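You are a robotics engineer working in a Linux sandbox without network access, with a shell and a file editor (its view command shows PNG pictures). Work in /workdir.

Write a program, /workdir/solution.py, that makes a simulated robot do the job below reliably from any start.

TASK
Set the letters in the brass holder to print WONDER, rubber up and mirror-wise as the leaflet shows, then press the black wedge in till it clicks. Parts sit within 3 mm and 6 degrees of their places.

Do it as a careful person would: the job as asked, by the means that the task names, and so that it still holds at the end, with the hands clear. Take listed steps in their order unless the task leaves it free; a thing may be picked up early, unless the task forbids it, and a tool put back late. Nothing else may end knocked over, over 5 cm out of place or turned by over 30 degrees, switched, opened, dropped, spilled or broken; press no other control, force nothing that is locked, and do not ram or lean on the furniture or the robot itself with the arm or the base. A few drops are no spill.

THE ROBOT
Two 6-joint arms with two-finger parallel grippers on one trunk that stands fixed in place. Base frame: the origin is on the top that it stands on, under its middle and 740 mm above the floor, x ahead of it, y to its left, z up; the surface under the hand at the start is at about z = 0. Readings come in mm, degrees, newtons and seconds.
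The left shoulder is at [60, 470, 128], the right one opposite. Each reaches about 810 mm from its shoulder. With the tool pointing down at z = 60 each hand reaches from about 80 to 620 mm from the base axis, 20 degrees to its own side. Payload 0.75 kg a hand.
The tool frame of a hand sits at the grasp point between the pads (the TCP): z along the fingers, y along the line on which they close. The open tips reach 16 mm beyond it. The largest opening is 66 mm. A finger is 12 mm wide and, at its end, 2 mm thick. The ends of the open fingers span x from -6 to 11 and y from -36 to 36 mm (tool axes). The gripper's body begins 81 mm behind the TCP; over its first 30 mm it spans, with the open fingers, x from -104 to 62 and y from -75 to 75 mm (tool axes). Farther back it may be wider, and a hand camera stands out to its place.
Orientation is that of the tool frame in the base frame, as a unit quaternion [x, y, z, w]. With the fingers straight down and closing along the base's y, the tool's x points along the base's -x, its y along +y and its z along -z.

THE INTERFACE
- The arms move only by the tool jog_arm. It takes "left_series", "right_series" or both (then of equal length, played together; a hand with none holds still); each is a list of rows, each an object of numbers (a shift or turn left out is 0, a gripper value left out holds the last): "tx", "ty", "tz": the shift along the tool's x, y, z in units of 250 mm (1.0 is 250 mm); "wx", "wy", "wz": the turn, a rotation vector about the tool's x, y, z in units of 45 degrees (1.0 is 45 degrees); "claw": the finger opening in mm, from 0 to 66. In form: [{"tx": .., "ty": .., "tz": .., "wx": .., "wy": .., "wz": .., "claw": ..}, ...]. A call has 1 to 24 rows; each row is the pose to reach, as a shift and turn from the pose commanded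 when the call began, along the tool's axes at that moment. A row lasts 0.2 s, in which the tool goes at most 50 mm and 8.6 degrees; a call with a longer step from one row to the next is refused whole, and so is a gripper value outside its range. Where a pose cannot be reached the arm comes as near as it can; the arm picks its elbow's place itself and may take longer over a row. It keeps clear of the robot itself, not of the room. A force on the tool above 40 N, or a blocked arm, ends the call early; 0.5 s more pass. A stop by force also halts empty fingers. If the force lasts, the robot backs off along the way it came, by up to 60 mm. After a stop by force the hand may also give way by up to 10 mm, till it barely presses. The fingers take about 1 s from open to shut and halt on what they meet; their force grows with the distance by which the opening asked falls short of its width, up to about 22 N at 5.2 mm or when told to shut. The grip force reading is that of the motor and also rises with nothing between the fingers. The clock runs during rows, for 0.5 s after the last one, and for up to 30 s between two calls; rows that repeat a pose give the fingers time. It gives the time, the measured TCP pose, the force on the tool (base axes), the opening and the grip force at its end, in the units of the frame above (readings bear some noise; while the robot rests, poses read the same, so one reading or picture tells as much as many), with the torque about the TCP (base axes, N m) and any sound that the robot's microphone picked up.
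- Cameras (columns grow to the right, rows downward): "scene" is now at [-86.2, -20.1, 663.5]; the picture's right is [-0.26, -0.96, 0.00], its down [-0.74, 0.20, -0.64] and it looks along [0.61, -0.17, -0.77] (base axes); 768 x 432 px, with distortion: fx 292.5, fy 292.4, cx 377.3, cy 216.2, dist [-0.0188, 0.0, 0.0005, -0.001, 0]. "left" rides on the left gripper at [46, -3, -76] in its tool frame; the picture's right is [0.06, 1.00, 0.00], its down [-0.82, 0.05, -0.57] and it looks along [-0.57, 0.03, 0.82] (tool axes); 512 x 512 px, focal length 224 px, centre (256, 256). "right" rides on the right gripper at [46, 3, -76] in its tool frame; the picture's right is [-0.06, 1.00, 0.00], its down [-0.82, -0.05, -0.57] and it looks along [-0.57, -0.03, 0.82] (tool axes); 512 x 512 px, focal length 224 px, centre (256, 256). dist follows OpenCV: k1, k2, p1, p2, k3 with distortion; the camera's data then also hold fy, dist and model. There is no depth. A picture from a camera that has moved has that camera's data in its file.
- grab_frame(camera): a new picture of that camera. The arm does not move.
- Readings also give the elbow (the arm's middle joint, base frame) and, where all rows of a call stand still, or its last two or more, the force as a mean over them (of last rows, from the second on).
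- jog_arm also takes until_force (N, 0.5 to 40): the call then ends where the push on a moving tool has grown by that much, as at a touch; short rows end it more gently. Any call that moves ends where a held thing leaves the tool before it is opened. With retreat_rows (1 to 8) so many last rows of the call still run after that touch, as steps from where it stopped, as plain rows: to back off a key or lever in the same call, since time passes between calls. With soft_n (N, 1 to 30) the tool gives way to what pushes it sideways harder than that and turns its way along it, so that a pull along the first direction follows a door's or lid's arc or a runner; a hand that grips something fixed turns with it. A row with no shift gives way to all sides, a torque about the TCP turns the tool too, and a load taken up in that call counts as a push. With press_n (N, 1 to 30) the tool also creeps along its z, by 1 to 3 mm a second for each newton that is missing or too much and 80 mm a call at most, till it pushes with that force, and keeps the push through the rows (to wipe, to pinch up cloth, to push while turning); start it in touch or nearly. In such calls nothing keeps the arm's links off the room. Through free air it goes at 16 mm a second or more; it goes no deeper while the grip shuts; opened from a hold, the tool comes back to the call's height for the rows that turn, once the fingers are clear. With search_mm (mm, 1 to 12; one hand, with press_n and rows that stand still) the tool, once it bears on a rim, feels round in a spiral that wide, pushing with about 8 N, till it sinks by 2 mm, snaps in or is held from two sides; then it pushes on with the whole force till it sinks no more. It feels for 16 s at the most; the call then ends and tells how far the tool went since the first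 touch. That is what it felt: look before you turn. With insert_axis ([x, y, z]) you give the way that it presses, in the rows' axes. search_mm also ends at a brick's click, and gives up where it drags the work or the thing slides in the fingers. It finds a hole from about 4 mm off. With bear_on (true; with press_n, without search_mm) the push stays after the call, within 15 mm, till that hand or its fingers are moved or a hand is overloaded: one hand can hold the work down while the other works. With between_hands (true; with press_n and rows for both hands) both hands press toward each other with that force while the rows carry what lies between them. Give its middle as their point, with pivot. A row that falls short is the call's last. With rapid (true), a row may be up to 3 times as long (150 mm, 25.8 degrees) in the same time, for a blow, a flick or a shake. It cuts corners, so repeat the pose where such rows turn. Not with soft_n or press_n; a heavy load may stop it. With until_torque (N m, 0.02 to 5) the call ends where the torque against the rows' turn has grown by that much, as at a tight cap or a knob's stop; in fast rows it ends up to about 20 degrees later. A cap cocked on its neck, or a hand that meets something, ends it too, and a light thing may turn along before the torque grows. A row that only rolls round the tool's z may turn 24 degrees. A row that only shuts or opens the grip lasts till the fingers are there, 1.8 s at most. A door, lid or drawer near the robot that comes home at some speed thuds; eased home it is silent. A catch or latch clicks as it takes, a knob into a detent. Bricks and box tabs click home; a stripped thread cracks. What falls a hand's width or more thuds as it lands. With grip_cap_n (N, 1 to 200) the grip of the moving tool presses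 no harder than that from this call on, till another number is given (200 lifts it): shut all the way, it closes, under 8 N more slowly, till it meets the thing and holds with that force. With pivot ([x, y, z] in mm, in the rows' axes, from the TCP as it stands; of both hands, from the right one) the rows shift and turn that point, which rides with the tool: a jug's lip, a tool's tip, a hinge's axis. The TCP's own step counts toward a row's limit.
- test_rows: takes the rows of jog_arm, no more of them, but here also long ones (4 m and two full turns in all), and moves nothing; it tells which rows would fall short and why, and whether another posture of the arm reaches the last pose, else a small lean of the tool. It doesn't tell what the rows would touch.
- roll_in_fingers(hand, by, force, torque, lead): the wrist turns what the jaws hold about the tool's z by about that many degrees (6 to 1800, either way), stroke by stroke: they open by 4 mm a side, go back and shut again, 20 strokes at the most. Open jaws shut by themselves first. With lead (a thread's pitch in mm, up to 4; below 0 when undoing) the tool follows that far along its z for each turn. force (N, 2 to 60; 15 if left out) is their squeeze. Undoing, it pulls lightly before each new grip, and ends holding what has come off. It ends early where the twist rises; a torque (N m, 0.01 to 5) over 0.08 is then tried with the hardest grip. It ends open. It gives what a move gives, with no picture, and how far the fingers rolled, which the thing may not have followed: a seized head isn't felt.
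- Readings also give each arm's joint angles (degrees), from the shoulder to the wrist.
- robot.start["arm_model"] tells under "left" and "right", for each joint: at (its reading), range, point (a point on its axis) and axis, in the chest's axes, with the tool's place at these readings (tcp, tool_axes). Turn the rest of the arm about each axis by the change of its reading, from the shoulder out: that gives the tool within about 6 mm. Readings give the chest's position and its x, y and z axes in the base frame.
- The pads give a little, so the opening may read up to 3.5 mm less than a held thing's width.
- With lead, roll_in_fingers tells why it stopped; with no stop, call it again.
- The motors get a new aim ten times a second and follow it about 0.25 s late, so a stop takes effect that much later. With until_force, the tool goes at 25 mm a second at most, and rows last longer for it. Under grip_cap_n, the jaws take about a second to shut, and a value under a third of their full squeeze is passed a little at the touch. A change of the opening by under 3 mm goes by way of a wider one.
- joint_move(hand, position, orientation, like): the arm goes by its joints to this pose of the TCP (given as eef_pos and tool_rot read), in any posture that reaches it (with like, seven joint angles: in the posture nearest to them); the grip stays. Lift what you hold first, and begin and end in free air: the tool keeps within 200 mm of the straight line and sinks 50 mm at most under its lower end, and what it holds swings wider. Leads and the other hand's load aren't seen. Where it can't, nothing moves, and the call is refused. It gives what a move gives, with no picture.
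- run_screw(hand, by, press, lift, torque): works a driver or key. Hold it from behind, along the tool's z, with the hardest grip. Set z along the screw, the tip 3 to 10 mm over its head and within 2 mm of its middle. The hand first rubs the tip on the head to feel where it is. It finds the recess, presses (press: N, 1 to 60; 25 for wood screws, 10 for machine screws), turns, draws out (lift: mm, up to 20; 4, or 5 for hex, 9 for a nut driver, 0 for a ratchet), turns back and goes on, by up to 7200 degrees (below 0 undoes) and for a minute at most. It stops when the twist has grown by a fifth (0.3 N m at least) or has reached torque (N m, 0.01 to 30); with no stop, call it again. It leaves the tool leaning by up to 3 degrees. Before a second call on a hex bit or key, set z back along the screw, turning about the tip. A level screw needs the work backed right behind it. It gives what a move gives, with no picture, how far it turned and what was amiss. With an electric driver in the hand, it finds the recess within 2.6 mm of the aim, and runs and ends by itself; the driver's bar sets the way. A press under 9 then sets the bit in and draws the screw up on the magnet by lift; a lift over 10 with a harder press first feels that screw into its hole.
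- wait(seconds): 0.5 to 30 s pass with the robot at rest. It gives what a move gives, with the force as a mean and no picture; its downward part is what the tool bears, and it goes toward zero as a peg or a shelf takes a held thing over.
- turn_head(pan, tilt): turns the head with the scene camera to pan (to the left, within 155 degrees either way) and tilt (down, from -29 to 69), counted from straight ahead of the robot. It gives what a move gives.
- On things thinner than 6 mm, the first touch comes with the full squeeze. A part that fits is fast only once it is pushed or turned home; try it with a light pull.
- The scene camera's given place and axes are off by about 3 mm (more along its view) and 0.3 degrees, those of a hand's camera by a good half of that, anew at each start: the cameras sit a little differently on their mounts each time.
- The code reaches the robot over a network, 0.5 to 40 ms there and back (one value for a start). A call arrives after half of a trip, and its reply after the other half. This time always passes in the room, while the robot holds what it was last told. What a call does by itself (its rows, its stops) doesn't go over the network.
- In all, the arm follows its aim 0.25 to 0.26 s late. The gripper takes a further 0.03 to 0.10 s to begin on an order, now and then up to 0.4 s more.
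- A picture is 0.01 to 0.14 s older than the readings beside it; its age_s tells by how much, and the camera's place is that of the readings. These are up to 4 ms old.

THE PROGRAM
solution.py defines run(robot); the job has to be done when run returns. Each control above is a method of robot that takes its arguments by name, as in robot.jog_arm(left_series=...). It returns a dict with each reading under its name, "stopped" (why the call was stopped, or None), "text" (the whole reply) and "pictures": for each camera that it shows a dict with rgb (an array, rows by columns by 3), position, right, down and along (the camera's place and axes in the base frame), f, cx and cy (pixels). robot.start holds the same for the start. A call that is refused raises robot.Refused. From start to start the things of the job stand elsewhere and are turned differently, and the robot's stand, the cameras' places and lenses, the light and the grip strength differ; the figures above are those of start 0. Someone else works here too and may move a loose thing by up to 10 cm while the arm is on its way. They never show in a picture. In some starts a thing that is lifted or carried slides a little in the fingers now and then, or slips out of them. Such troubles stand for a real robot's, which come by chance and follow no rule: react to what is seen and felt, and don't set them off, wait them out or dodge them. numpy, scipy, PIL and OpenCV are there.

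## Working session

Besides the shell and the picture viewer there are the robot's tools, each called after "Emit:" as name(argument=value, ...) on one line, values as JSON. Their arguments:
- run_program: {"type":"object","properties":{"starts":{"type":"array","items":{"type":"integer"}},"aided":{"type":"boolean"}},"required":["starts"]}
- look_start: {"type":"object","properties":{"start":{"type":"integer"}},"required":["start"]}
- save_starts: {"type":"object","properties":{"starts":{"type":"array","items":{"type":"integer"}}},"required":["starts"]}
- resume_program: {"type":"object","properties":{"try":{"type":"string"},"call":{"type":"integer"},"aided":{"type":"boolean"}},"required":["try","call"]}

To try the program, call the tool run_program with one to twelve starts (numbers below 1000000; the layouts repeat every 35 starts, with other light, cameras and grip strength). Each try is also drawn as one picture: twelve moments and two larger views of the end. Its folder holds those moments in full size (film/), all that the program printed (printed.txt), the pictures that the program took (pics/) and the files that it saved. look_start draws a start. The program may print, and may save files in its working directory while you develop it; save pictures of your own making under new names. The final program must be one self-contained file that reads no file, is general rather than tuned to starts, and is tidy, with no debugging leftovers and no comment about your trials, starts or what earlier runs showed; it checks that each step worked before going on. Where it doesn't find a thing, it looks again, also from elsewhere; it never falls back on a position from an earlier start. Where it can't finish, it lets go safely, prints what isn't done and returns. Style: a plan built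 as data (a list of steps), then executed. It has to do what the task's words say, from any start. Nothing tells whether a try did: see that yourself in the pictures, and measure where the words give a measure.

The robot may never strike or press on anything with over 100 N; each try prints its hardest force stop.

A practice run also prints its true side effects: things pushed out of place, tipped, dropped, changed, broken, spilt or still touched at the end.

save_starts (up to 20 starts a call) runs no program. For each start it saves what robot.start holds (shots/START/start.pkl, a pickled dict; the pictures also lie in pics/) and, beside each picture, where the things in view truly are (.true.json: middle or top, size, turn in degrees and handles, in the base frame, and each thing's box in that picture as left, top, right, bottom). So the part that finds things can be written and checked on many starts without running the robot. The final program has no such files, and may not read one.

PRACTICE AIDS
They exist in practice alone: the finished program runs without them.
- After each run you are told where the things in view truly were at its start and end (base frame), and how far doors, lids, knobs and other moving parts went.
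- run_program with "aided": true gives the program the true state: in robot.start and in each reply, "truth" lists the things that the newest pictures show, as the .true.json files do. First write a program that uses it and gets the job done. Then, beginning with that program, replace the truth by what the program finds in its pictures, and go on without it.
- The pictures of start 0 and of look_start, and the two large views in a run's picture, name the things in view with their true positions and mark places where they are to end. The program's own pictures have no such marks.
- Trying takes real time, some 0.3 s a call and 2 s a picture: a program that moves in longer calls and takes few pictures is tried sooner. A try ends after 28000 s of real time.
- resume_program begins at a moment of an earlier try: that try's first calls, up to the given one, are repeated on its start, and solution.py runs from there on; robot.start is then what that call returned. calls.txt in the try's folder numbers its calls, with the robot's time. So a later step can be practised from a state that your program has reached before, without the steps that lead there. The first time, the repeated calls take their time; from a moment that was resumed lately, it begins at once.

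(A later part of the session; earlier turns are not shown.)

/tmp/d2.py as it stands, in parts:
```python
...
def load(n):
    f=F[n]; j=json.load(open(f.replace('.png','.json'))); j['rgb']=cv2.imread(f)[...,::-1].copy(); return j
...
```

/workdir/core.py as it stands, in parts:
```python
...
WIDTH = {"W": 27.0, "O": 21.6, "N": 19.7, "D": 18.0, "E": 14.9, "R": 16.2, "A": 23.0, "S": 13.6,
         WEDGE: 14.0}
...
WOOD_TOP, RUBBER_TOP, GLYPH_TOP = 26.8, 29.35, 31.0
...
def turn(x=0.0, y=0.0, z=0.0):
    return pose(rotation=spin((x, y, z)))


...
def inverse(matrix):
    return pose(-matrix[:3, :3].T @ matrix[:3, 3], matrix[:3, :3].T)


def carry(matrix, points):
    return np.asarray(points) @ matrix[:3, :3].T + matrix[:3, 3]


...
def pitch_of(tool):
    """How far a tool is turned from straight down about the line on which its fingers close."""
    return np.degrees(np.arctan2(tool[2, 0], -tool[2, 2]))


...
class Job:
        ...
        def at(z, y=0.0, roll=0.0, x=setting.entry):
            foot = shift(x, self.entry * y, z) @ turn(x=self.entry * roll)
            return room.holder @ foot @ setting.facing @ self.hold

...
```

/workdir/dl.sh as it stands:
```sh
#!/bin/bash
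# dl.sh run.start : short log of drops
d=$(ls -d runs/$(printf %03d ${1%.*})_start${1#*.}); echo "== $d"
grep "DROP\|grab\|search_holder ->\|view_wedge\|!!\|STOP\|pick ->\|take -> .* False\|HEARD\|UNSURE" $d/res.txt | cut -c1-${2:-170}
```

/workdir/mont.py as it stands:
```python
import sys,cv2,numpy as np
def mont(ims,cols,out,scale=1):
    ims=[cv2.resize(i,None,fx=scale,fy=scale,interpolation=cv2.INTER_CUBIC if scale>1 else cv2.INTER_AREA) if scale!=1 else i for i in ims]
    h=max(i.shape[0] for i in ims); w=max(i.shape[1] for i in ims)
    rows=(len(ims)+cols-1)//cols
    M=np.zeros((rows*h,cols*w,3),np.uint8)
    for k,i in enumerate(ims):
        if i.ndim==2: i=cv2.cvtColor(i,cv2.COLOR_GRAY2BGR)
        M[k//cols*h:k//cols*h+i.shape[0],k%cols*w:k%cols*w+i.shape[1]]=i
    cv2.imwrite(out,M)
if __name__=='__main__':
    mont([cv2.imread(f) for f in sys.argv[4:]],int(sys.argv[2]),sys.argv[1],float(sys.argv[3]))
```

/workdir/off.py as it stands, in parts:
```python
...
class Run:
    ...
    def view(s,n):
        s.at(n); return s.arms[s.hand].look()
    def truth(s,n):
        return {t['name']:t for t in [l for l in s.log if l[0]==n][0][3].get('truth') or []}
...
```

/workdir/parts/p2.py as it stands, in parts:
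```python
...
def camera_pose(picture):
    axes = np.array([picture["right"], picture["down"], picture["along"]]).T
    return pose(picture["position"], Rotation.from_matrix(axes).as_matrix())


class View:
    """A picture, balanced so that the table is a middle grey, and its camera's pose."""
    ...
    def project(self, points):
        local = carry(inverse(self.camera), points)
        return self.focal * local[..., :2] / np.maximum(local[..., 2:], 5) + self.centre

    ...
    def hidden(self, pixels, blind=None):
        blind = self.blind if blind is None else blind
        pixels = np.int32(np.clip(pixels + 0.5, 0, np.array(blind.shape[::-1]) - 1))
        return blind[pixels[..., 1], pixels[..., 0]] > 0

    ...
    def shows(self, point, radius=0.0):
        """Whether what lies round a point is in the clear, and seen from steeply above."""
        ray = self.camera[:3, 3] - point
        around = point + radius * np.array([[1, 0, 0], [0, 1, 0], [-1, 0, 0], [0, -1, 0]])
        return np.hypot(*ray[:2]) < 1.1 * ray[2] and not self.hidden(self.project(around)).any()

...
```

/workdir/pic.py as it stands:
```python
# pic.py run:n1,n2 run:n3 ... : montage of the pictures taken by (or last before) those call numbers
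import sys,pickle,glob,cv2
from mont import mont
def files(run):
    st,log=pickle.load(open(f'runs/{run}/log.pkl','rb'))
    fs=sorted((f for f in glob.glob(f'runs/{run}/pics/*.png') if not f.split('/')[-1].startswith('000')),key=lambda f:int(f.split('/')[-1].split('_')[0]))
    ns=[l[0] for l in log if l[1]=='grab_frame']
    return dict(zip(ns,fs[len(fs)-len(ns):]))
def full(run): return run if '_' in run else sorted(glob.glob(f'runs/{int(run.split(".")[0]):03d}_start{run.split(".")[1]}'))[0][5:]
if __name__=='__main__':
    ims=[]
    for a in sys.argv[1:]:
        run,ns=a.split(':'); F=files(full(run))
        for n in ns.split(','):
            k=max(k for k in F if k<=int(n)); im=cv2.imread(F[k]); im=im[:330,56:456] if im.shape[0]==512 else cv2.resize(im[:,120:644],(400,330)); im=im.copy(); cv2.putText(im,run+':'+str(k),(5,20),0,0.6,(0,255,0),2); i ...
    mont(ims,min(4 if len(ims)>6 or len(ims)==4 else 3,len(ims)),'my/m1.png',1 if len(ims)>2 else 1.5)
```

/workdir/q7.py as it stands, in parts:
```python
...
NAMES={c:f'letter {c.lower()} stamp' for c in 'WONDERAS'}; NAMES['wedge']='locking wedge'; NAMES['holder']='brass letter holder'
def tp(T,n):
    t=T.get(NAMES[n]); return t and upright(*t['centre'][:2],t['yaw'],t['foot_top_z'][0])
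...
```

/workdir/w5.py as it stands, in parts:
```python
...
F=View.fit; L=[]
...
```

```bash
cd /workdir && awk '$1>=30 && $1<=112' runs/036_start134/res.txt | cut -c1-250 | head -90
```

```text
 32    49   take -> R True w 20.9
 33    49     SLID [-2.7 -0.5 -1.1] [-0.1  3.1 -0.4] {}
 33    49  pick -> R right w 20.9 direct 1 hold [ 7.9  0.5 31.9] pitch 21
 33    49  insert R cost 6.8 slack 88 entry 95
 37    63   sight_holder -> piece [65.9 11.3 69.1] [-0.3 -0.  -0.8] TRUE R dxyz [64.8 12.1 71. ] yaw -1 tilt 5
 41    67   sight_holder -> piece [94.8  4.2 33. ] [ 5.2 -0.7 -0.2] TRUE R dxyz [94.8  3.8 33. ] yaw 0 tilt 8
 46    73     push piece [95.4  3.2 21.2] [ 5.2 -0.1 -0. ] F [-1.7 -2.4 -0.1] w 20.9
 47    74     push piece [95.1  2.9 20. ] [5.3 0.3 0.1] F [-0.7 -3.4  6. ] w 20.9
 48    76     push piece [95.1 -1.  16.4] [ 5.  -0.3  0.1] F [ 4.2  5.5 -0.7] w 20.9
 49    78     push piece [94.  -0.7 11.7] [ 3.6 -0.   0. ] F [-3.6 -5.1 -1.5] w 20.9
 50    80     push piece [85.  -1.1 10.4] [-0.1 -0.1  0.2] F [ 3.2  3.3 -0.5] w 20.9
 56    93    fit sight_holder 0.68 n71 a0 [-0.3  2.   2.9] [-0.   0.9 -0.6]
 56    93    fit sight_holder 0.64 n67 a1 [1.9 1.9 2.8] [-0.   0.9 -0.6]
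 56    93    fit sight_holder 0.63 n66 a1 [-3.1  1.9  2.8] [ 0.   0.9 -0.6]
 56    93    fit sight_holder 0.69 n72 a1 [-0.3  2.3  3.5] [ 0.   0.6 -0.4]
 56    93    fit sight_holder 0.58 n61 a0 [-0.3  1.8  2.7] [ 0.   1.  -0.7]
 56    93    fit sight_holder 0.64 n67 a1 [-1.8  2.4  3.6] [-0.   0.5 -0.3]
 56    93    fit sight_holder 0.55 n58 a0 [-0.3  1.7  2.5] [-0.   1.  -0.7]
 56    93    fit sight_holder 0.62 n65 a4 [-4.2  2.5  3.6] [-0.   0.4 -0.3]
 56    93    fit sight_holder 0.53 n56 a0 [-0.3  1.8  2.6] [-0.   1.  -0.7]
 56    93  sight_holder -> [432.2  46.2   2.4] [  -0.     0.  -170.6] 
 56    93  check_row -> slack 87.0 TRUE R dxyz [85.9 -0.7 11. ] yaw 0 tilt 0
 56    93  pick E
 58    97   study -> A(266,-14,-90) D(170,10,-125) W(299,-104,-35) O(173,-136,171) wedge(362,-281,164) N(290,-201,179) S(338,-414,89) E(443,-210,-67) strangers [] off [-0.4  0.6  0.6 -1.8 -0.3 -1.2]
 58    97     fit make_out 0.83 n24 a20 [-3.   0.1 -2.8] [ 0.5 -0.4 -0.1]
 58    97   sight_piece -> [ 442.8 -210.4   -2.8] [  0.  -0. -68.] true [ 442. -213.    0.] [  0.   0. -67.]
 60   100     fit make_out 0.83 n39 a33 [ 0.4 -0.7  0.8] [ 0.  -0.4  0.3]
 60   100   sight_piece -> [ 441.6 -209.4   -2. ] [ -0.   -0.  -67.5] true [ 442. -213.    0.] [  0.   0. -67.]
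 63   105   take -> E True w 20.7
 64   105     SLID [1.8 0.4 1. ] [ 0.3 -1.4  0.2] {}
 64   105  pick -> E right w 20.7 direct 1 hold [ 3.1 -0.3 30.6] pitch -37
 64   105  insert E cost 2.8 slack 70 entry 94
 66   109     fit sight_holder 0.61 n55 a7 [ 2.5 -1.1 -2.2] [0.1 0.8 0.9]
 66   109     fit sight_holder 0.54 n38 a1 [ 0.1 -1.1 -2.5] [-0.   0.3  0.8]
 66   109     fit sight_holder 0.66 n40 a10 [-1.9 -1.4 -2.4] [0.  0.2 0.9]
 66   109     fit sight_holder 0.48 n27 a0 [ 0.  -1.3 -2.6] [-0.  -0.   0.9]
 66   109     fit sight_holder 0.70 n67 a17 [-1.4 -0.9 -2.3] [0.1 0.9 0.9]
 66   109     fit sight_holder 0.46 n24 a0 [-0.  -1.5 -2.4] [-0.   0.2  1. ]
 66   109     fit sight_holder 0.63 n57 a7 [-3.1 -0.8 -2.3] [0.1 0.9 0.9]
 66   109     fit sight_holder 0.61 n28 a9 [-1.9 -1.5 -2.5] [0.  0.1 0.9]
 66   109     fit sight_holder 0.63 n57 a7 [-8.1 -0.8 -2.3] [0.1 0.9 0.9]
 66   109     fit sight_holder 0.61 n28 a9 [ 3.1 -1.5 -2.5] [0.  0.1 0.9]
 66   109     fit sight_holder 0.52 n47 a0 [-0.3 -0.7 -2.6] [-0.   0.8  0.9]
 66   109   sight_holder -> piece [92.8 -0.7 65.4] [-0.5 -0.2 -0.6] TRUE E dxyz [91.7 -0.5 65. ] yaw -1 tilt 1
 70   113     fit sight_holder 0.72 n54 a25 [ 1.6 -0.9 -0.1] [0.  0.6 0.4]
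 70   113   sight_holder -> piece [92.9  4.5 30.2] [ 5.1 -0.3 -0.4] TRUE E dxyz [94.4  3.1 29. ] yaw 0 tilt 5
 74   118     push piece [93.2  3.2 22.4] [4.6 0.9 0.3] F [-0.1 -2.3  6.6] w 20.7
 75   119     push piece [93.8  0.1 18.7] [ 5.4 -0.1  0.4] F [2.5 4.  0.2] w 20.7
 76   120     push piece [93.7  0.4 14.5] [ 4.7  0.  -0.1] F [-1.1 -0.9  0.8] w 20.7
 77   121     push piece [93.9 -0.1 13. ] [-0.1  0.6  0.3] F [-3.1 -4.6  1.6] w 20.7
 78   125     push piece [68.2  0.1 13.1] [0.1 0.3 0.1] F [4.6 4.6 2.2] w 20.7
 84   138    fit sight_holder 0.76 n85 a0 [ 0.4 -1.2 -0.7] [ 0.4 -1.  -1. ]
 84   138    fit sight_holder 0.72 n79 a1 [ 3.3 -1.3 -0.4] [ 0.4 -1.  -1. ]
 84   138    fit sight_holder 0.68 n79 a0 [ 0.3 -0.8 -1. ] [ 0.5 -1.  -1.1]
 84   138    fit sight_holder 0.72 n79 a1 [-1.7 -1.3 -0.4] [ 0.4 -1.  -1. ]
 84   138    fit sight_holder 0.63 n75 a0 [ 0.3 -0.7 -0.5] [-0.1 -0.9 -1.1]
 84   138    fit sight_holder 0.64 n70 a0 [ 0.3 -1.4 -0.3] [ 0.4 -1.  -1. ]
 84   138    fit sight_holder 0.65 n79 a5 [-4.3 -0.4  2.3] [-2.5 -0.7 -1.1]
 84   138    fit sight_holder 0.61 n66 a0 [ 0.3 -1.5 -0.2] [ 0.5 -1.  -1. ]
 84   138    fit sight_holder 0.66 n80 a5 [ 0.6 -0.4  2.4] [-2.6 -0.7 -1.1]
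 84   138    fit sight_holder 0.61 n65 a0 [ 0.3 -1.3  4.8] [-3.4 -1.1 -1. ]
 84   138  sight_holder -> [430.6  44.2   2.2] [  -0.    -0.  -169.8] 
 84   138  recover 
 84   138  pick E
 87   145   survey -> A(266,-14,-90) D(170,10,-125) W(295,-108,-37) O(173,-136,171) wedge(362,-281,164) N(290,-201,179) S(338,-414,89) strangers [] H [430.6  44.2   2.2] [  -0.    -0.  -169.8]
 87   145   search_holder E
 89   150      fit sight_holder 0.75 n79 a17 [-4.6 -0.4 -1.5] [-0.1  0.4 -0.5]
 89   150      fit sight_holder 0.72 n75 a0 [ 0.4 -1.4 -5.2] [-0. -1.  0.]
 89   150      fit sight_holder 0.75 n76 a0 [ 0.5 -1.4 -4.9] [ 0.  -1.1  0.1]
 89   150      fit sight_holder 0.71 n75 a0 [ 0.4 -1.5 -5.4] [-0.  -0.9  0. ]
 89   150      fit sight_holder 0.76 n76 a1 [ 2.3 -1.4 -4.9] [ 0.1 -1.   0. ]
 89   150      fit sight_holder 0.71 n75 a6 [-4.6 -1.5 -5.7] [-0.  -0.7 -0. ]
 89   150      fit sight_holder 0.76 n76 a1 [-2.7 -1.4 -4.8] [ 0.1 -1.   0. ]
 89   150      fit sight_holder 0.71 n75 a6 [ 0.4 -1.5 -5.6] [-0.  -0.7 -0. ]
 89   150      fit sight_holder 0.69 n68 a0 [ 0.4 -1.4 -4.6] [ 0.1 -1.   0. ]
 89   150      fit sight_holder 0.71 n75 a6 [ 5.4 -1.5 -5.6] [-0.  -0.7 -0. ]
 89   150      fit sight_holder 0.62 n61 a0 [ 0.4 -1.4 -4.4] [-0. -1.  0.]
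 89   150    sight_holder -> [432.7  46.2  -1.9] [  -0.    -0.  -169.7] 
 93   161      fit sight_holder 0.66 n73 a0 [-0.   4.   4.6] [0.  0.  0.1]
 93   161      fit sight_holder 0.62 n71 a0 [-0.   4.   4.6] [ 0.  -0.   0.1]
 93   161      fit sight_holder 0.64 n67 a7 [-3.4  3.9  4.6] [-0.  -0.   0.1]
 93   161      fit sight_holder 0.60 n69 a0 [-0.   4.   4.6] [ 0.  -0.   0.1]
 93   161      fit sight_holder 0.64 n67 a7 [1.6 3.9 4.6] [-0.  -0.   0.1]
 93   161      fit sight_holder 0.58 n67 a0 [0.  4.1 4.7] [ 0.  -0.   0.1]
 93   161      fit sight_holder 0.55 n56 a0 [-0.   3.9  4.6] [-0.   0.1  0. ]
 93   161      fit sight_holder 0.56 n65 a0 [0.  4.  4.6] [-0.  -0.   0.1]
 93   161    sight_holder -> [432.2  44.5   2.8] [  -0.    -0.  -170.3] 
 93   161    grab E at [ 1.7  0.4 30. ] TRUE in holder [26.3 -0.6 27. ] tilt 0
 93   161   search_holder -> TRUE in holder [26.3 -0.6 27. ] tilt 0
 97   168   survey -> A(266,-14,-90) D(170,10,-125) W(296,-107,-38) O(173,-136,171) wedge(362,-281,164) N(290,-201,179) S(338,-414,89) strangers [] H [432.2  44.5   2.8] [  -0.    -0.  -170.3]
```

```bash
cd /workdir && python3 h10.py 36.134 56,84,89
```

```text
56 ok right 0.8 [(0.92, 96, 18, -7.0), (0.92, 96, 18, -7.0), (0.68, 71, 0, 5.0), (0.92, 96, 18, -7.0), (0.64, 67, 1, 12.0), (0.92, 96, 18, -7.0), (0.63, 66, 1, 12.0), (0.69, 72, 1, -20.0), (0.58, 61, 0, 20.0), (0.64, 67, 1, -27.0), (0.55, 58, 0, 25.0), (0.62, 65, 4, -34.0), (0.53, 56, 0, 30.0)]
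84 ok right 0.7 [(0.87, 103, 22, -4.0), (0.87, 103, 22, -4.0), (0.76, 85, 0, 5.0), (0.87, 103, 22, -4.0), (0.72, 79, 1, 13.0), (0.68, 79, 0, -15.0), (0.72, 79, 1, 13.0), (0.63, 75, 0, -20.0), (0.64, 70, 0, 20.0), (0.65, 79, 5, -29.0), (0.61, 66, 0, 25.0), (0.66, 80, 5, -29.0), (0.61, 65, 0, 30.0)]
89 ok right 0.6 [(0.85, 88, 11, -2.0), (0.85, 88, 11, -2.0), (0.75, 79, 17, 0.0), (0.72, 75, 0, -10.0), (0.75, 76, 0, 10.0), (0.71, 75, 0, -15.0), (0.76, 76, 1, 17.0), (0.71, 75, 6, -25.0), (0.76, 76, 1, 17.0), (0.71, 75, 6, -25.0), (0.69, 68, 0, 25.0), (0.71, 75, 6, -25.0), (0.62, 61, 0, 30.0)]
```

View /workdir/my/m1.png

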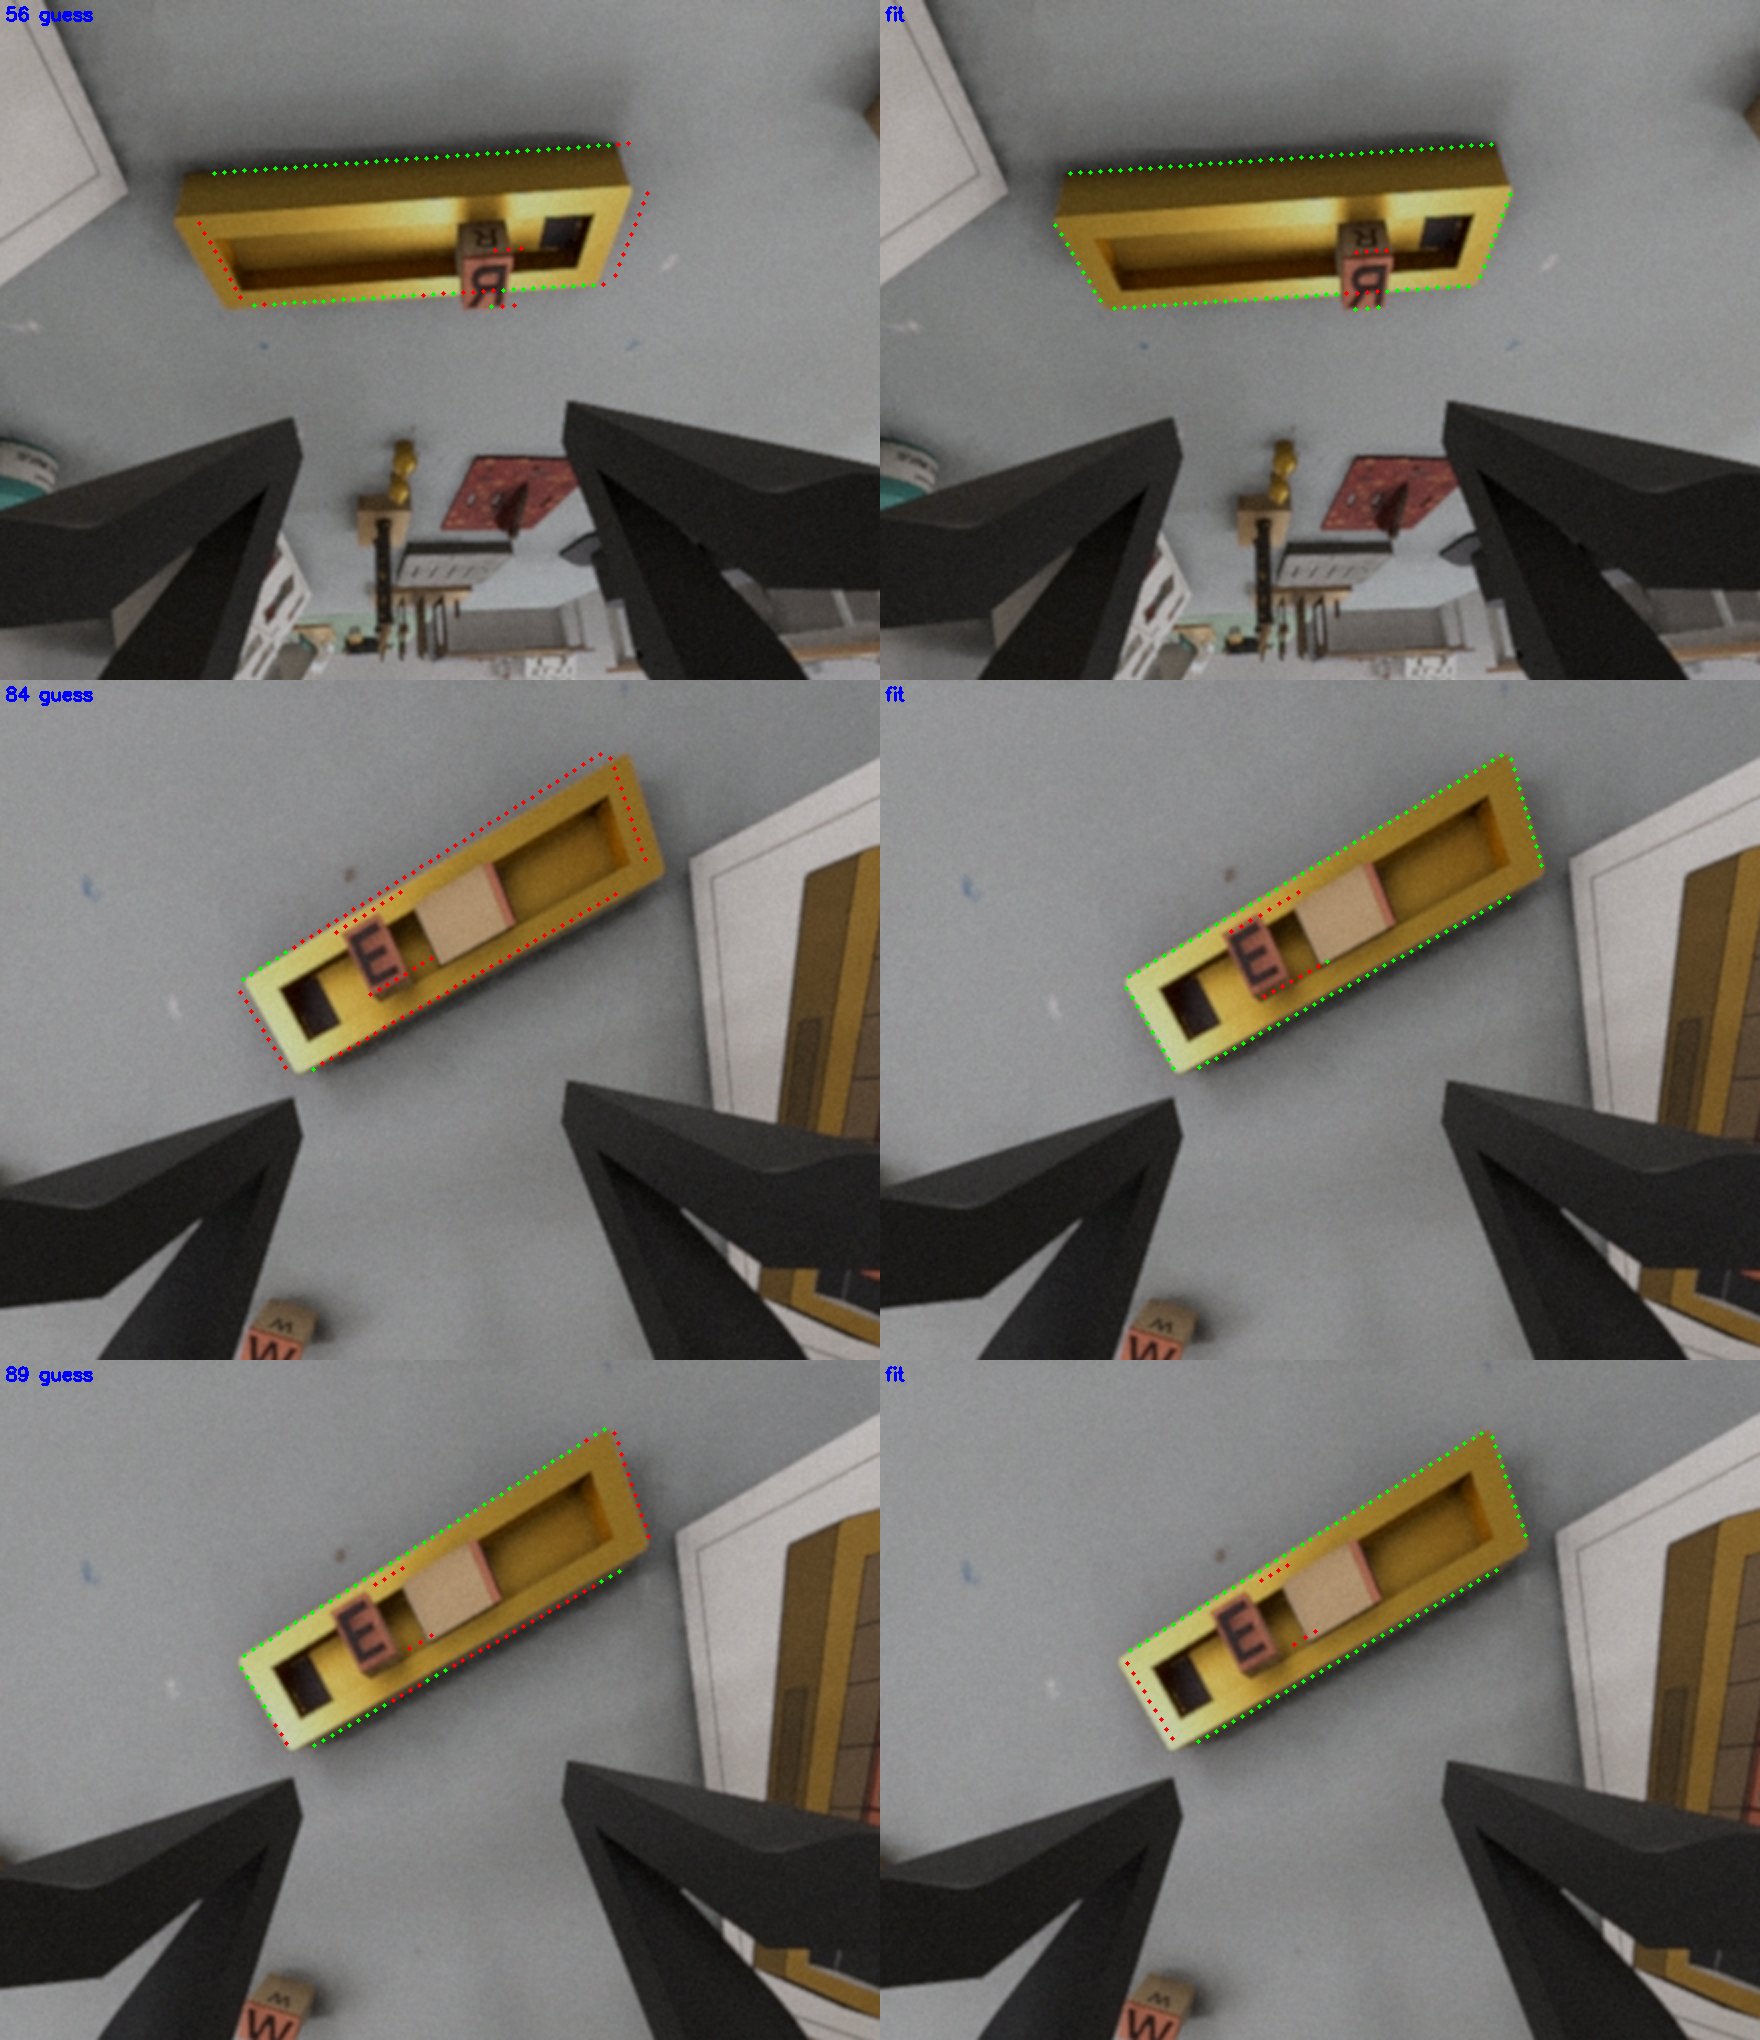

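```bash
cd /workdir && awk '$1>=15 && $1<=62' runs/032_start8/res.txt | grep -v "fit " | cut -c1-200 | head -50; cat > k1.py <<'E'
# row pushes: how far, with which finger overhang, and what became of the row
from q7 import *
import glob
out=[]
OUT=np.array([[-5.9,0,-6],[-4.5,0,6],[-1.29,0,16.34],[8.17,0,18.24],[10.4,0,6],[12.6,0,-6]])
for d in sorted(glob.glob('runs/03[1-6]_*')+glob.glob('runs/02[5-9]_*')+glob.glob('runs/030_*')):
    run=d[5:]
    try: rec=pickle.load(open(f'runs/{run}/rec.pkl','rb')); r=Run(run)
    except Exception as e: continue
    H=[q for q in rec if q[1]=='sight_holder']
    for (n,_,a,k,st),(n2,_,a2,k2,st2) in zip(H,H[1:]):
        if a==(False,) and st['row'] and not st2['held'] and st['held']!='wedge':
            T,T2=r.truth(n),r.truth(n2); last=st['row'][-1]
            if any(tp(t,x) is None for t in (T,T2) for x in ('holder',last)): continue
            x0,x1=(carry(inverse(tp(t,'holder')),t[NAMES[last]]['centre'])[0] for t in (T,T2))
            if x0-x1>4:
                tool=inverse(st['holder'])@st['tool']; piece=tool@inverse(st['hold']); facing=turn(z=180*(piece[0,0]<0))
                P=carry(facing@st['hold'],np.vstack([np.linspace(a,b,12) for a,b in zip(OUT,OUT[1:])])); P=P[P[:,2]<RUBBER_TOP]; i=P[:,0].argmin()
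                print(run,n,st['held'],'pushed %.0f'%(x0-x1),'overhang %.1f at z %.0f'%(-WIDTH[st['held']]/2-P[i,0],P[i,2]),'pitch %.0f'%pitch_of(st['hold']),'cam',np.sign(tool[0,0]),'tilts',[T2[NAMES[l]]['tilt'] for l in st['row'] if NAMES[l] in T2])
E
python3 k1.py
```

```text
 15    21   sight_piece -> [ 280.5 -193.3   -2.2] [  0.  -0. 106.] true [ 277. -191.    0.] [  0.   0. 106.]
 18    26   take -> R True w 20.8
 19    26  pick -> R right w 20.8 direct 1 hold [ 2.   0.2 34.1] pitch 0
 19    26  insert R cost 0.0 slack 0 entry 7
 21    29   sight_holder -> piece [30.2 -0.7 62.5] [0.1 0.3 0.4] TRUE R dxyz [30.8 -1.  64. ] yaw 0 tilt 0
 24    33   sight_holder -> piece [ 6.1  3.2 29.2] [ 4.8 -0.1  0.1] TRUE R dxyz [ 5.8  1.5 29. ] yaw -1 tilt 5
 27    37     push piece [ 8.2  3.  20.6] [ 4.9 -0.4 -0.3] F [-0.2 -1.2  1.1] w 20.8
 28    39     push piece [ 7.4 -0.1 20.5] [ 4.8  0.1 -0. ] F [-0.1  0.6 -0.5] w 20.8
 29    40     push piece [ 7.4 -0.4 17.3] [-0.1 -0.1 -0. ] F [-2.7 -0.7  0.5] w 20.8
 30    42     push piece [ 7.4  0.3 11.6] [ 0.3 -0.8 -0.1] F [1.3 0.  0.2] w 20.8
 31    45     push piece [ 0.1 -0.2 13.7] [-0.  -0.6 -0.1] F [ 7.1  0.9 -2. ] w 20.8
 36    52  sight_holder -> [131.8 -26.7  -2.7] [-0. -0. 67.] 
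 36    52  recover 
 36    52  pick R
 38    56   study -> N(254,-272,60) O(416,-251,70) A(274,-73,-90) D(473,-132,-133) wedge(451,27,166) strangers [(500, -290), (440, -358), (349, -464), (420, 171), (419, 220)] off [-0.  -0.6 -0.6  0.8 
 40    60   study -> N(254,-272,60) A(274,-73,-90) D(473,-132,-133) wedge(451,27,166) W(488,-286,16) O(411,-248,69) E(429,-355,144) strangers [(349, -464), (420, 171), (419, 220)] off [-0.  -0.6 -0.6 
 42    63   study -> N(254,-272,60) A(274,-73,-90) D(473,-132,-133) wedge(451,27,166) W(488,-286,16) O(411,-248,69) E(429,-355,144) S(338,-458,89) strangers [(420, 171), (419, 220)] off [ 0.  -0.6 -0.
 47    74   study -> N(254,-272,60) A(274,-73,-90) D(473,-132,-133) wedge(441,25,-16) W(488,-286,16) O(411,-248,69) E(429,-355,144) S(338,-458,89) strangers [] off [0. 0. 0. 0. 0. 0.]
 50    79   survey -> N(254,-272,60) A(274,-73,-90) D(473,-132,-133) wedge(441,25,-16) W(488,-286,16) O(411,-248,69) E(429,-355,144) S(338,-458,89) strangers [(420, 171), (419, 220)] H [131.8 -26.7  -
 50    79   search_holder R
 53    86    sight_holder -> [120.8 -11.9   3.9] [-0.  -0.  64.3] 
 55    88    sight_holder -> [122.5  -9.6   1.7] [-0.  -0.  66.6] 
 55    88    grab R at [-35.   -0.7  30. ] TRUE in holder [-37.2   0.5  19. ] tilt 90
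 61   100     !! grab the holder is not where it was
 61   100    !! search_holder the holder is not where it was
 61   100   !! pick the holder is not where it was
 61   100  recover 
025_start43 138 O pushed 4 overhang -4.0 at z 29 pitch -0 cam -1.0 tilts [0, 0, 0, 0]
025_start44 141 E pushed 16 overhang -1.0 at z 28 pitch -0 cam -1.0 tilts [0]
025_start44 197 D pushed 19 overhang -2.2 at z 29 pitch -0 cam -1.0 tilts [0, 0]
025_start44 248 N pushed 6 overhang -2.8 at z 29 pitch -0 cam -1.0 tilts [2, 0, 0]
026_start44 140 E pushed 16 overhang -1.0 at z 29 pitch 0 cam -1.0 tilts [0]
026_start44 219 D pushed 16 overhang -0.2 at z 29 pitch -0 cam -1.0 tilts [0, 0]
026_start44 263 N pushed 9 overhang -3.6 at z 29 pitch -0 cam -1.0 tilts [0, 0, 0]
026_start79 221 E pushed 15 overhang 0.9 at z 29 pitch 0 cam -1.0 tilts [0]
026_start79 339 N pushed 6 overhang -0.7 at z 29 pitch -0 cam -1.0 tilts [0, 0, 0]
027_start51 73 E pushed 5 overhang -0.8 at z 29 pitch 0 cam -1.0 tilts [0]
027_start79 172 E pushed 16 overhang 1.4 at z 29 pitch -0 cam -1.0 tilts [0]
027_start79 245 D pushed 4 overhang -1.7 at z 29 pitch -0 cam -1.0 tilts [0, 0]
034_start114 202 D pushed 9 overhang -1.0 at z 29 pitch 1 cam -1.0 tilts [0, 0]
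034_start79 143 E pushed 30 overhang 0.1 at z 29 pitch -0 cam -1.0 tilts [0]
034_start79 215 D pushed 11 overhang -0.3 at z 29 pitch -0 cam -1.0 tilts [0, 0]
036_start134 70 E pushed 36 overhang 0.4 at z 18 pitch -37 cam 1.0 tilts [90]
```

```bash
cd /workdir && awk '$1>=97 && $1<=156' runs/036_start134/res.txt | grep -v "fit sight_holder" | sed 's/ off .*//' | sed 's/A(266[^)]*) //; s/D(17[^)]*) //; s/W(29[^)]*) //; s/S(33[^)]*) //' | cut -c1-190 | head -50; echo; ./dl.sh 36.136 | cut -c1-200; grep -B6 "!! pick" runs/036_start131/res.txt runs/036_start137/res.txt | cut -c1-220; awk '$1>=14 && $1<=21' runs/036_start134/res.txt | cut -c1-220
```

```text
 97   168   survey -> O(173,-136,171) wedge(362,-281,164) N(290,-201,179) strangers [] H [432.2  44.5   2.8] [  -0.    -0.  -170.3]
 99   169   survey -> O(173,-136,171) wedge(362,-281,164) N(290,-201,179) strangers [] H [432.2  44.5   2.8] [  -0.    -0.  -170.3]
108   172   study -> O(173,-136,171) wedge(362,-281,164) N(290,-201,179) strangers []
113   179   study -> O(173,-136,171) wedge(362,-281,164) N(290,-201,179) strangers []
118   185   study -> O(173,-136,171) wedge(362,-281,164) N(290,-201,179) S(340,-409,91) strangers []
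120   187   study -> O(173,-136,171) wedge(362,-281,164) N(290,-201,179) strangers []
122   189   study -> O(173,-136,171) wedge(362,-281,164) N(290,-201,179) strangers []
124   194   study -> O(173,-136,171) wedge(362,-281,164) N(290,-201,179) strangers []
126   197   study -> O(173,-136,171) wedge(362,-281,164) N(290,-201,179) A(264,-13,-90) strangers []
130   201   study -> O(173,-136,171) wedge(362,-281,164) A(264,-13,-90) N(289,-199,0) strangers []
134   210   study -> O(173,-136,171) wedge(362,-281,164) A(264,-13,-90) N(289,-199,0) strangers []
136   213   study -> O(173,-136,171) wedge(362,-281,164) A(264,-13,-90) N(289,-199,0) strangers []
141   223   study -> O(173,-136,171) wedge(365,-281,165) A(264,-13,-90) N(292,-202,-179) strangers []
143   226   study -> O(173,-136,171) wedge(365,-283,165) A(264,-13,-90) N(292,-202,-179) strangers []
145   228   study -> O(173,-136,171) wedge(365,-283,165) A(264,-13,-90) N(292,-202,-179) strangers []
147   230   study -> O(173,-136,171) wedge(365,-283,165) A(264,-13,-90) N(292,-202,-179) strangers []
149   233   study -> O(173,-136,171) wedge(365,-283,165) N(290,-203,178) A(267,-11,-89) strangers []
151   235   study -> O(173,-136,171) wedge(365,-283,165) N(290,-203,178) A(265,-13,-90) strangers []
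151   235     fit make_out 0.78 n21 a16 [3.7 0.1 2.3] [0.8 0.  0.1]
151   235     fit make_out 0.64 n23 a17 [-0.9 -0.   1.7] [-0.5 -0.1  0.1]
153   240   study -> wedge(365,-283,165) N(290,-203,178) A(268,-12,-90) O(172,-136,171) strangers []
153   240   !! pick the E is no longer there
153   240  recover 
156   246  survey -> wedge(365,-283,165) N(290,-203,178) A(268,-12,-90) O(172,-136,171) strangers [] H [432.2  44.5   2.8] [  -0.    -0.  -170.3]
156   246  pick E

== runs/036_start136
 20    22  pick -> R right w 20.9 direct 1 hold [-2.5 -0.  32.2] pitch -0
 47    58  pick -> E right w 20.9 direct 1 hold [-2.6 -0.  33.1] pitch 0
 72    96  pick -> D right w 20.9 direct 1 hold [-2.6 -0.1 34.3] pitch -1
100   139  pick -> N right w 20.9 direct 1 hold [-2.7 -0.1 33. ] pitch -0
134   190  pick -> O right w 20.9 direct 1 hold [-0.8 -0.1 32.6] pitch -13
163   233  pick -> W right w 20.9 direct 1 hold [-0.2  0.1 33.7] pitch -12
188   276   search_holder -> TRUE in holder [108.   61.5  14. ] tilt 0
272   355   !! pick the wedge is nowhere to be seen
280   369   search_holder -> TRUE in holder [108.   61.5  14. ] tilt 0
364   450   !! pick the wedge is nowhere to be seen
372   464   search_holder -> TRUE in holder [108.   61.5  14. ] tilt 0
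476   493  pick -> wedge right w 24.8 direct 0 hold [ 4.7 -2.8 32.2] pitch 22
488   510   view_wedge -> lean 0 [294.3 -88.8   0. ] [  0.   -0.  112.9] [[295.0, -88.0, 14.0], 0, 114.0]
496   520  pick -> wedge right w 20.9 direct 1 hold [ 1.7  0.1 34.4] pitch -24
508   534   HEARD snap [0.7, 0.1, 9.6] [-0.3, 0.1, 1.0]
runs/036_start131/res.txt- 10    13  sight_holder -> [ 423.9 -174.2   -1.8] [-0.   0.   3.2] 
runs/036_start131/res.txt- 10    13  pick R
runs/036_start131/res.txt- 12    14   sight_holder -> [ 423.6 -174.1   -2.2] [-0.   0.   3.2] 
runs/036_start131/res.txt- 15    21   study -> A(274,-32,-87) D(373,-103,74) N(272,-78,9) R(466,-247,65) strangers [(345, -409), (326, -231), (312, 227), (211, -65), (257, 227), (180, 62), (239, -233)] off [-0.  -0.7 -0.
runs/036_start131/res.txt- 15    21     fit make_out 0.93 n25 a16 [-1.5 -0.1 -3.2] [-0.4 -0.1  0. ]
runs/036_start131/res.txt- 15    21   sight_piece -> [ 465.7 -247.2   -3.2] [ 0. -0. 66.] true [ 464. -244.    0.] [ 0.  0. 65.]
runs/036_start131/res.txt: 17    24   !! pick the R is not where it was
--
runs/036_start137/res.txt- 92   130  sight_holder -> [ 297.5 -270.2    0.3] [-0. -0. 57.] 
runs/036_start137/res.txt- 92   130  check_row -> slack 2.0 TRUE D dxyz [ 1.9  0.3 11. ] yaw 0 tilt 0
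runs/036_start137/res.txt- 92   130  pick N
runs/036_start137/res.txt- 94   134   study -> wedge(129,-181,57) W(184,-7,-47) A(261,-18,-90) O(350,-54,65) S(332,-406,87) N(411,-349,10) strangers [(410, 217)] off [ 0.2  0.2  0.2 -1.6  0.   1.3]
runs/036_start137/res.txt- 94   134     fit make_out 1.00 n24 a16 [-0.1  0.  -1.7] [ 0.   0.5 -0. ]
runs/036_start137/res.txt- 94   134   sight_piece -> [ 411.8 -349.2   -1.6] [-0.   0.  10.3] true [ 413. -351.    0.] [  -0.   -0. -166.]
runs/036_start137/res.txt: 96   136   !! pick the N is not where it was
--
runs/036_start137/res.txt-142   207  pick O
runs/036_start137/res.txt-144   210   study -> wedge(133,-166,54) W(184,-7,-47) S(334,-408,87) O(354,-54,64) A(265,-15,-92) strangers [(299, 232)] off [ 0.1 -0.1 -0.1 -2.   0.5  1.4]
runs/036_start137/res.txt-144   210     fit make_out 1.00 n24 a14 [-0.   0.  -1.3] [-0.   0.2  0. ]
runs/036_start137/res.txt-144   210   sight_piece -> [355.  -54.6  -1.3] [-0.   0.  64.8] true [357. -54.   0.] [  -0.   -0. -113.]
runs/036_start137/res.txt-146   213     fit make_out 1.00 n39 a25 [-1.   0.8  0.4] [ 0.3  0.3 -0.3]
runs/036_start137/res.txt-146   213   sight_piece -> [356.1 -54.4  -1. ] [-0.   0.  64.5] true [357. -54.   0.] [  -0.   -0. -113.]
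runs/036_start137/res.txt:151   220   !! pick the O has left the fingers
 14    20   study -> A(266,-14,-90) D(170,10,-125) W(298,-102,-35) O(173,-136,171) strangers [(334, -401), (373, -213), (288, -200), (359, -275), (437, -198), (374, -202)] off [-0.1 -0.  -0.  -2.3 -0.1 -1. ]
 16    22   study -> A(266,-14,-90) D(170,10,-125) W(298,-102,-35) O(173,-136,171) N(291,-202,179) R(377,-216,-131) strangers [(334, -401), (359, -275), (437, -198)] off [-0.1 -0.1 -0.1 -2.2 -0.1 -1. ]
 18    27   study -> A(266,-14,-90) D(170,10,-125) W(298,-102,-35) O(173,-136,171) R(378,-216,-130) N(291,-201,-179) wedge(365,-281,165) strangers [(334, -401), (437, -198)] off [-0.2  0.   0.  -2.3  0.  -1.1]
 18    27     fit make_out 1.00 n21 a14 [-0.2  0.  -1.5] [ 0.   0.8 -0. ]
 18    27   sight_piece -> [ 378.1 -216.7   -1.5] [   0.    -0.  -130.5] true [ 377. -221.    0.] [  -0.   -0. -131.]
 20    29   !! pick the R is not where it was
 20    29  recover 
 21    31  pick R
```

```bash
cd /workdir && python3 pic.py 36.131:15,17 36.137:94,96 36.134:18,20 && awk '$1>=183 && $1<=200 || $1>=372 && $1<=476' runs/036_start136/res.txt | grep -v "fit " | sed 's/ off .*//' | cut -c1-200 | head -40
```

```text
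183   266  sight_holder -> [  79.  -230.3    0.8] [  -0.    -0.  -128.9] 
183   266  check_row -> slack 0.5 TRUE W dxyz [ 0.6  0.3 11. ] yaw 1 tilt 0
183   266  pick wedge
186   272   survey -> A(164,-18,-92) S(233,-407,88) strangers [] H [  79.  -230.3    0.8] [  -0.    -0.  -128.9]
186   272   search_holder wedge
188   276    sight_holder -> [  79.  -230.6    0.6] [  -0.    -0.  -128.9] 
188   276   search_holder -> TRUE in holder [108.   61.5  14. ] tilt 0
191   282   survey -> A(164,-18,-92) S(233,-407,88) strangers [] H [  79.  -230.6    0.6] [  -0.    -0.  -128.9]
193   284   survey -> A(164,-18,-92) S(233,-407,88) strangers [] H [  79.  -230.6    0.6] [  -0.    -0.  -128.9]
199   286   study -> A(164,-18,-92) S(233,-407,88) strangers []
372   464    sight_holder -> [  79.1 -230.5    0.5] [  -0.    -0.  -128.9] 
372   464   search_holder -> TRUE in holder [108.   61.5  14. ] tilt 0
375   470   survey -> A(162,-19,-91) S(230,-409,89) strangers [] H [  79.1 -230.5    0.5] [  -0.    -0.  -128.9]
377   471   survey -> A(162,-19,-91) S(230,-409,89) strangers [] H [  79.1 -230.5    0.5] [  -0.    -0.  -128.9]
383   474   study -> A(162,-19,-91) S(230,-409,89) strangers []
403   483   study -> A(162,-19,-91) S(230,-409,89) wedge(57,-355,114) strangers []
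467   486   study -> A(162,-19,-91) S(230,-409,89) wedge(58,-353,112) strangers []
467   486   sight_piece -> [  57.4 -350.7    1.3] [ -0.    0.  113.4] true [  70. -354.    0.] [  0.   0. 115.]
472   488   sight_piece -> [  58.3 -353.4   -1.1] [ -0.    0.  113.2] true [  70. -354.    0.] [  0.   0. 115.]
475   493   take -> wedge True w 24.8
476   493     SLID [-0.5 -0.5 -1.1] [-0.1  2.4  0.3] {}
476   493  pick -> wedge right w 24.8 direct 0 hold [ 4.7 -2.8 32.2] pitch 22
476   493  put_down wedge
```

View /workdir/my/m1.png

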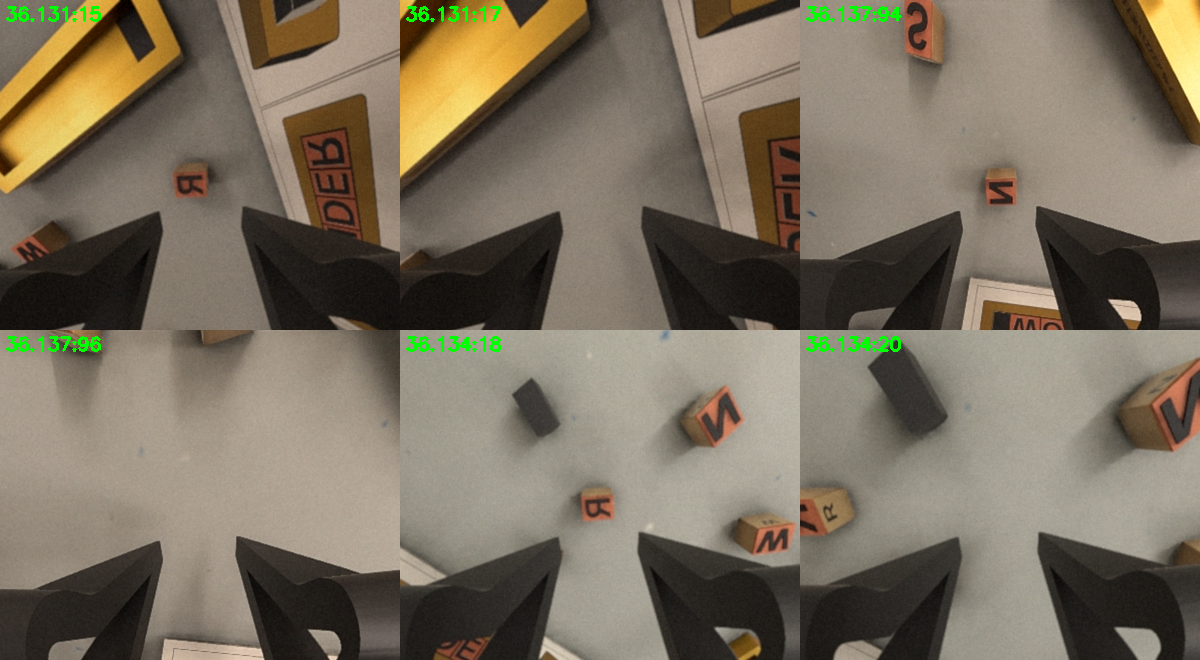

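```bash
cd /workdir && cat > k2.py <<'E'
from q7 import *
r=Run('36.136'); ims=[]; W=np.array([70,-354,14.])
for n in sorted(r.F):
    if n<183 or n>404: continue
    if 'scene' in r.F[n]:
        if n>190: continue
        r.at(n); v=View(r.p,camera_pose(r.p))
    else: v=r.view(n)
    if carry(inverse(v.camera),W)[2]<20: continue
    p=v.project(W)
    if 0<p[0]<v.rgb.shape[1] and 0<p[1]<v.rgb.shape[0] and not v.hidden(p) and (v.shows(W,0) or 'scene' in r.F[n]):
        x0,y0=np.int32(np.clip(p-(90,70),0,(v.rgb.shape[1]-180,v.rgb.shape[0]-140)))
        im=cv2.resize(np.uint8(np.clip(v.rgb[y0:y0+140,x0:x0+180,::-1],0,255)),None,fx=2,fy=2,interpolation=cv2.INTER_CUBIC)
        cv2.circle(im,tuple(np.int32((p-(x0,y0))*2)),3,(0,0,255),-1)
        cv2.putText(im,f'{n} {v.shows(W,20)}',(5,20),0,0.6,(0,255,0),2); ims.append(im); print(n,v.camera[:3,3])
mont(ims[:15],5,'my/m1.png',1)
E
python3 k2.py
```

```text
186 [-99.6 -22.  649.3]
219 [  54.9 -294.   180.5]
268 [ 200.7 -251.9  187.3]
311 [  55.4 -292.2  179.3]
360 [ 200.1 -250.9  186.4]
403 [  57.  -291.7  179. ]
```

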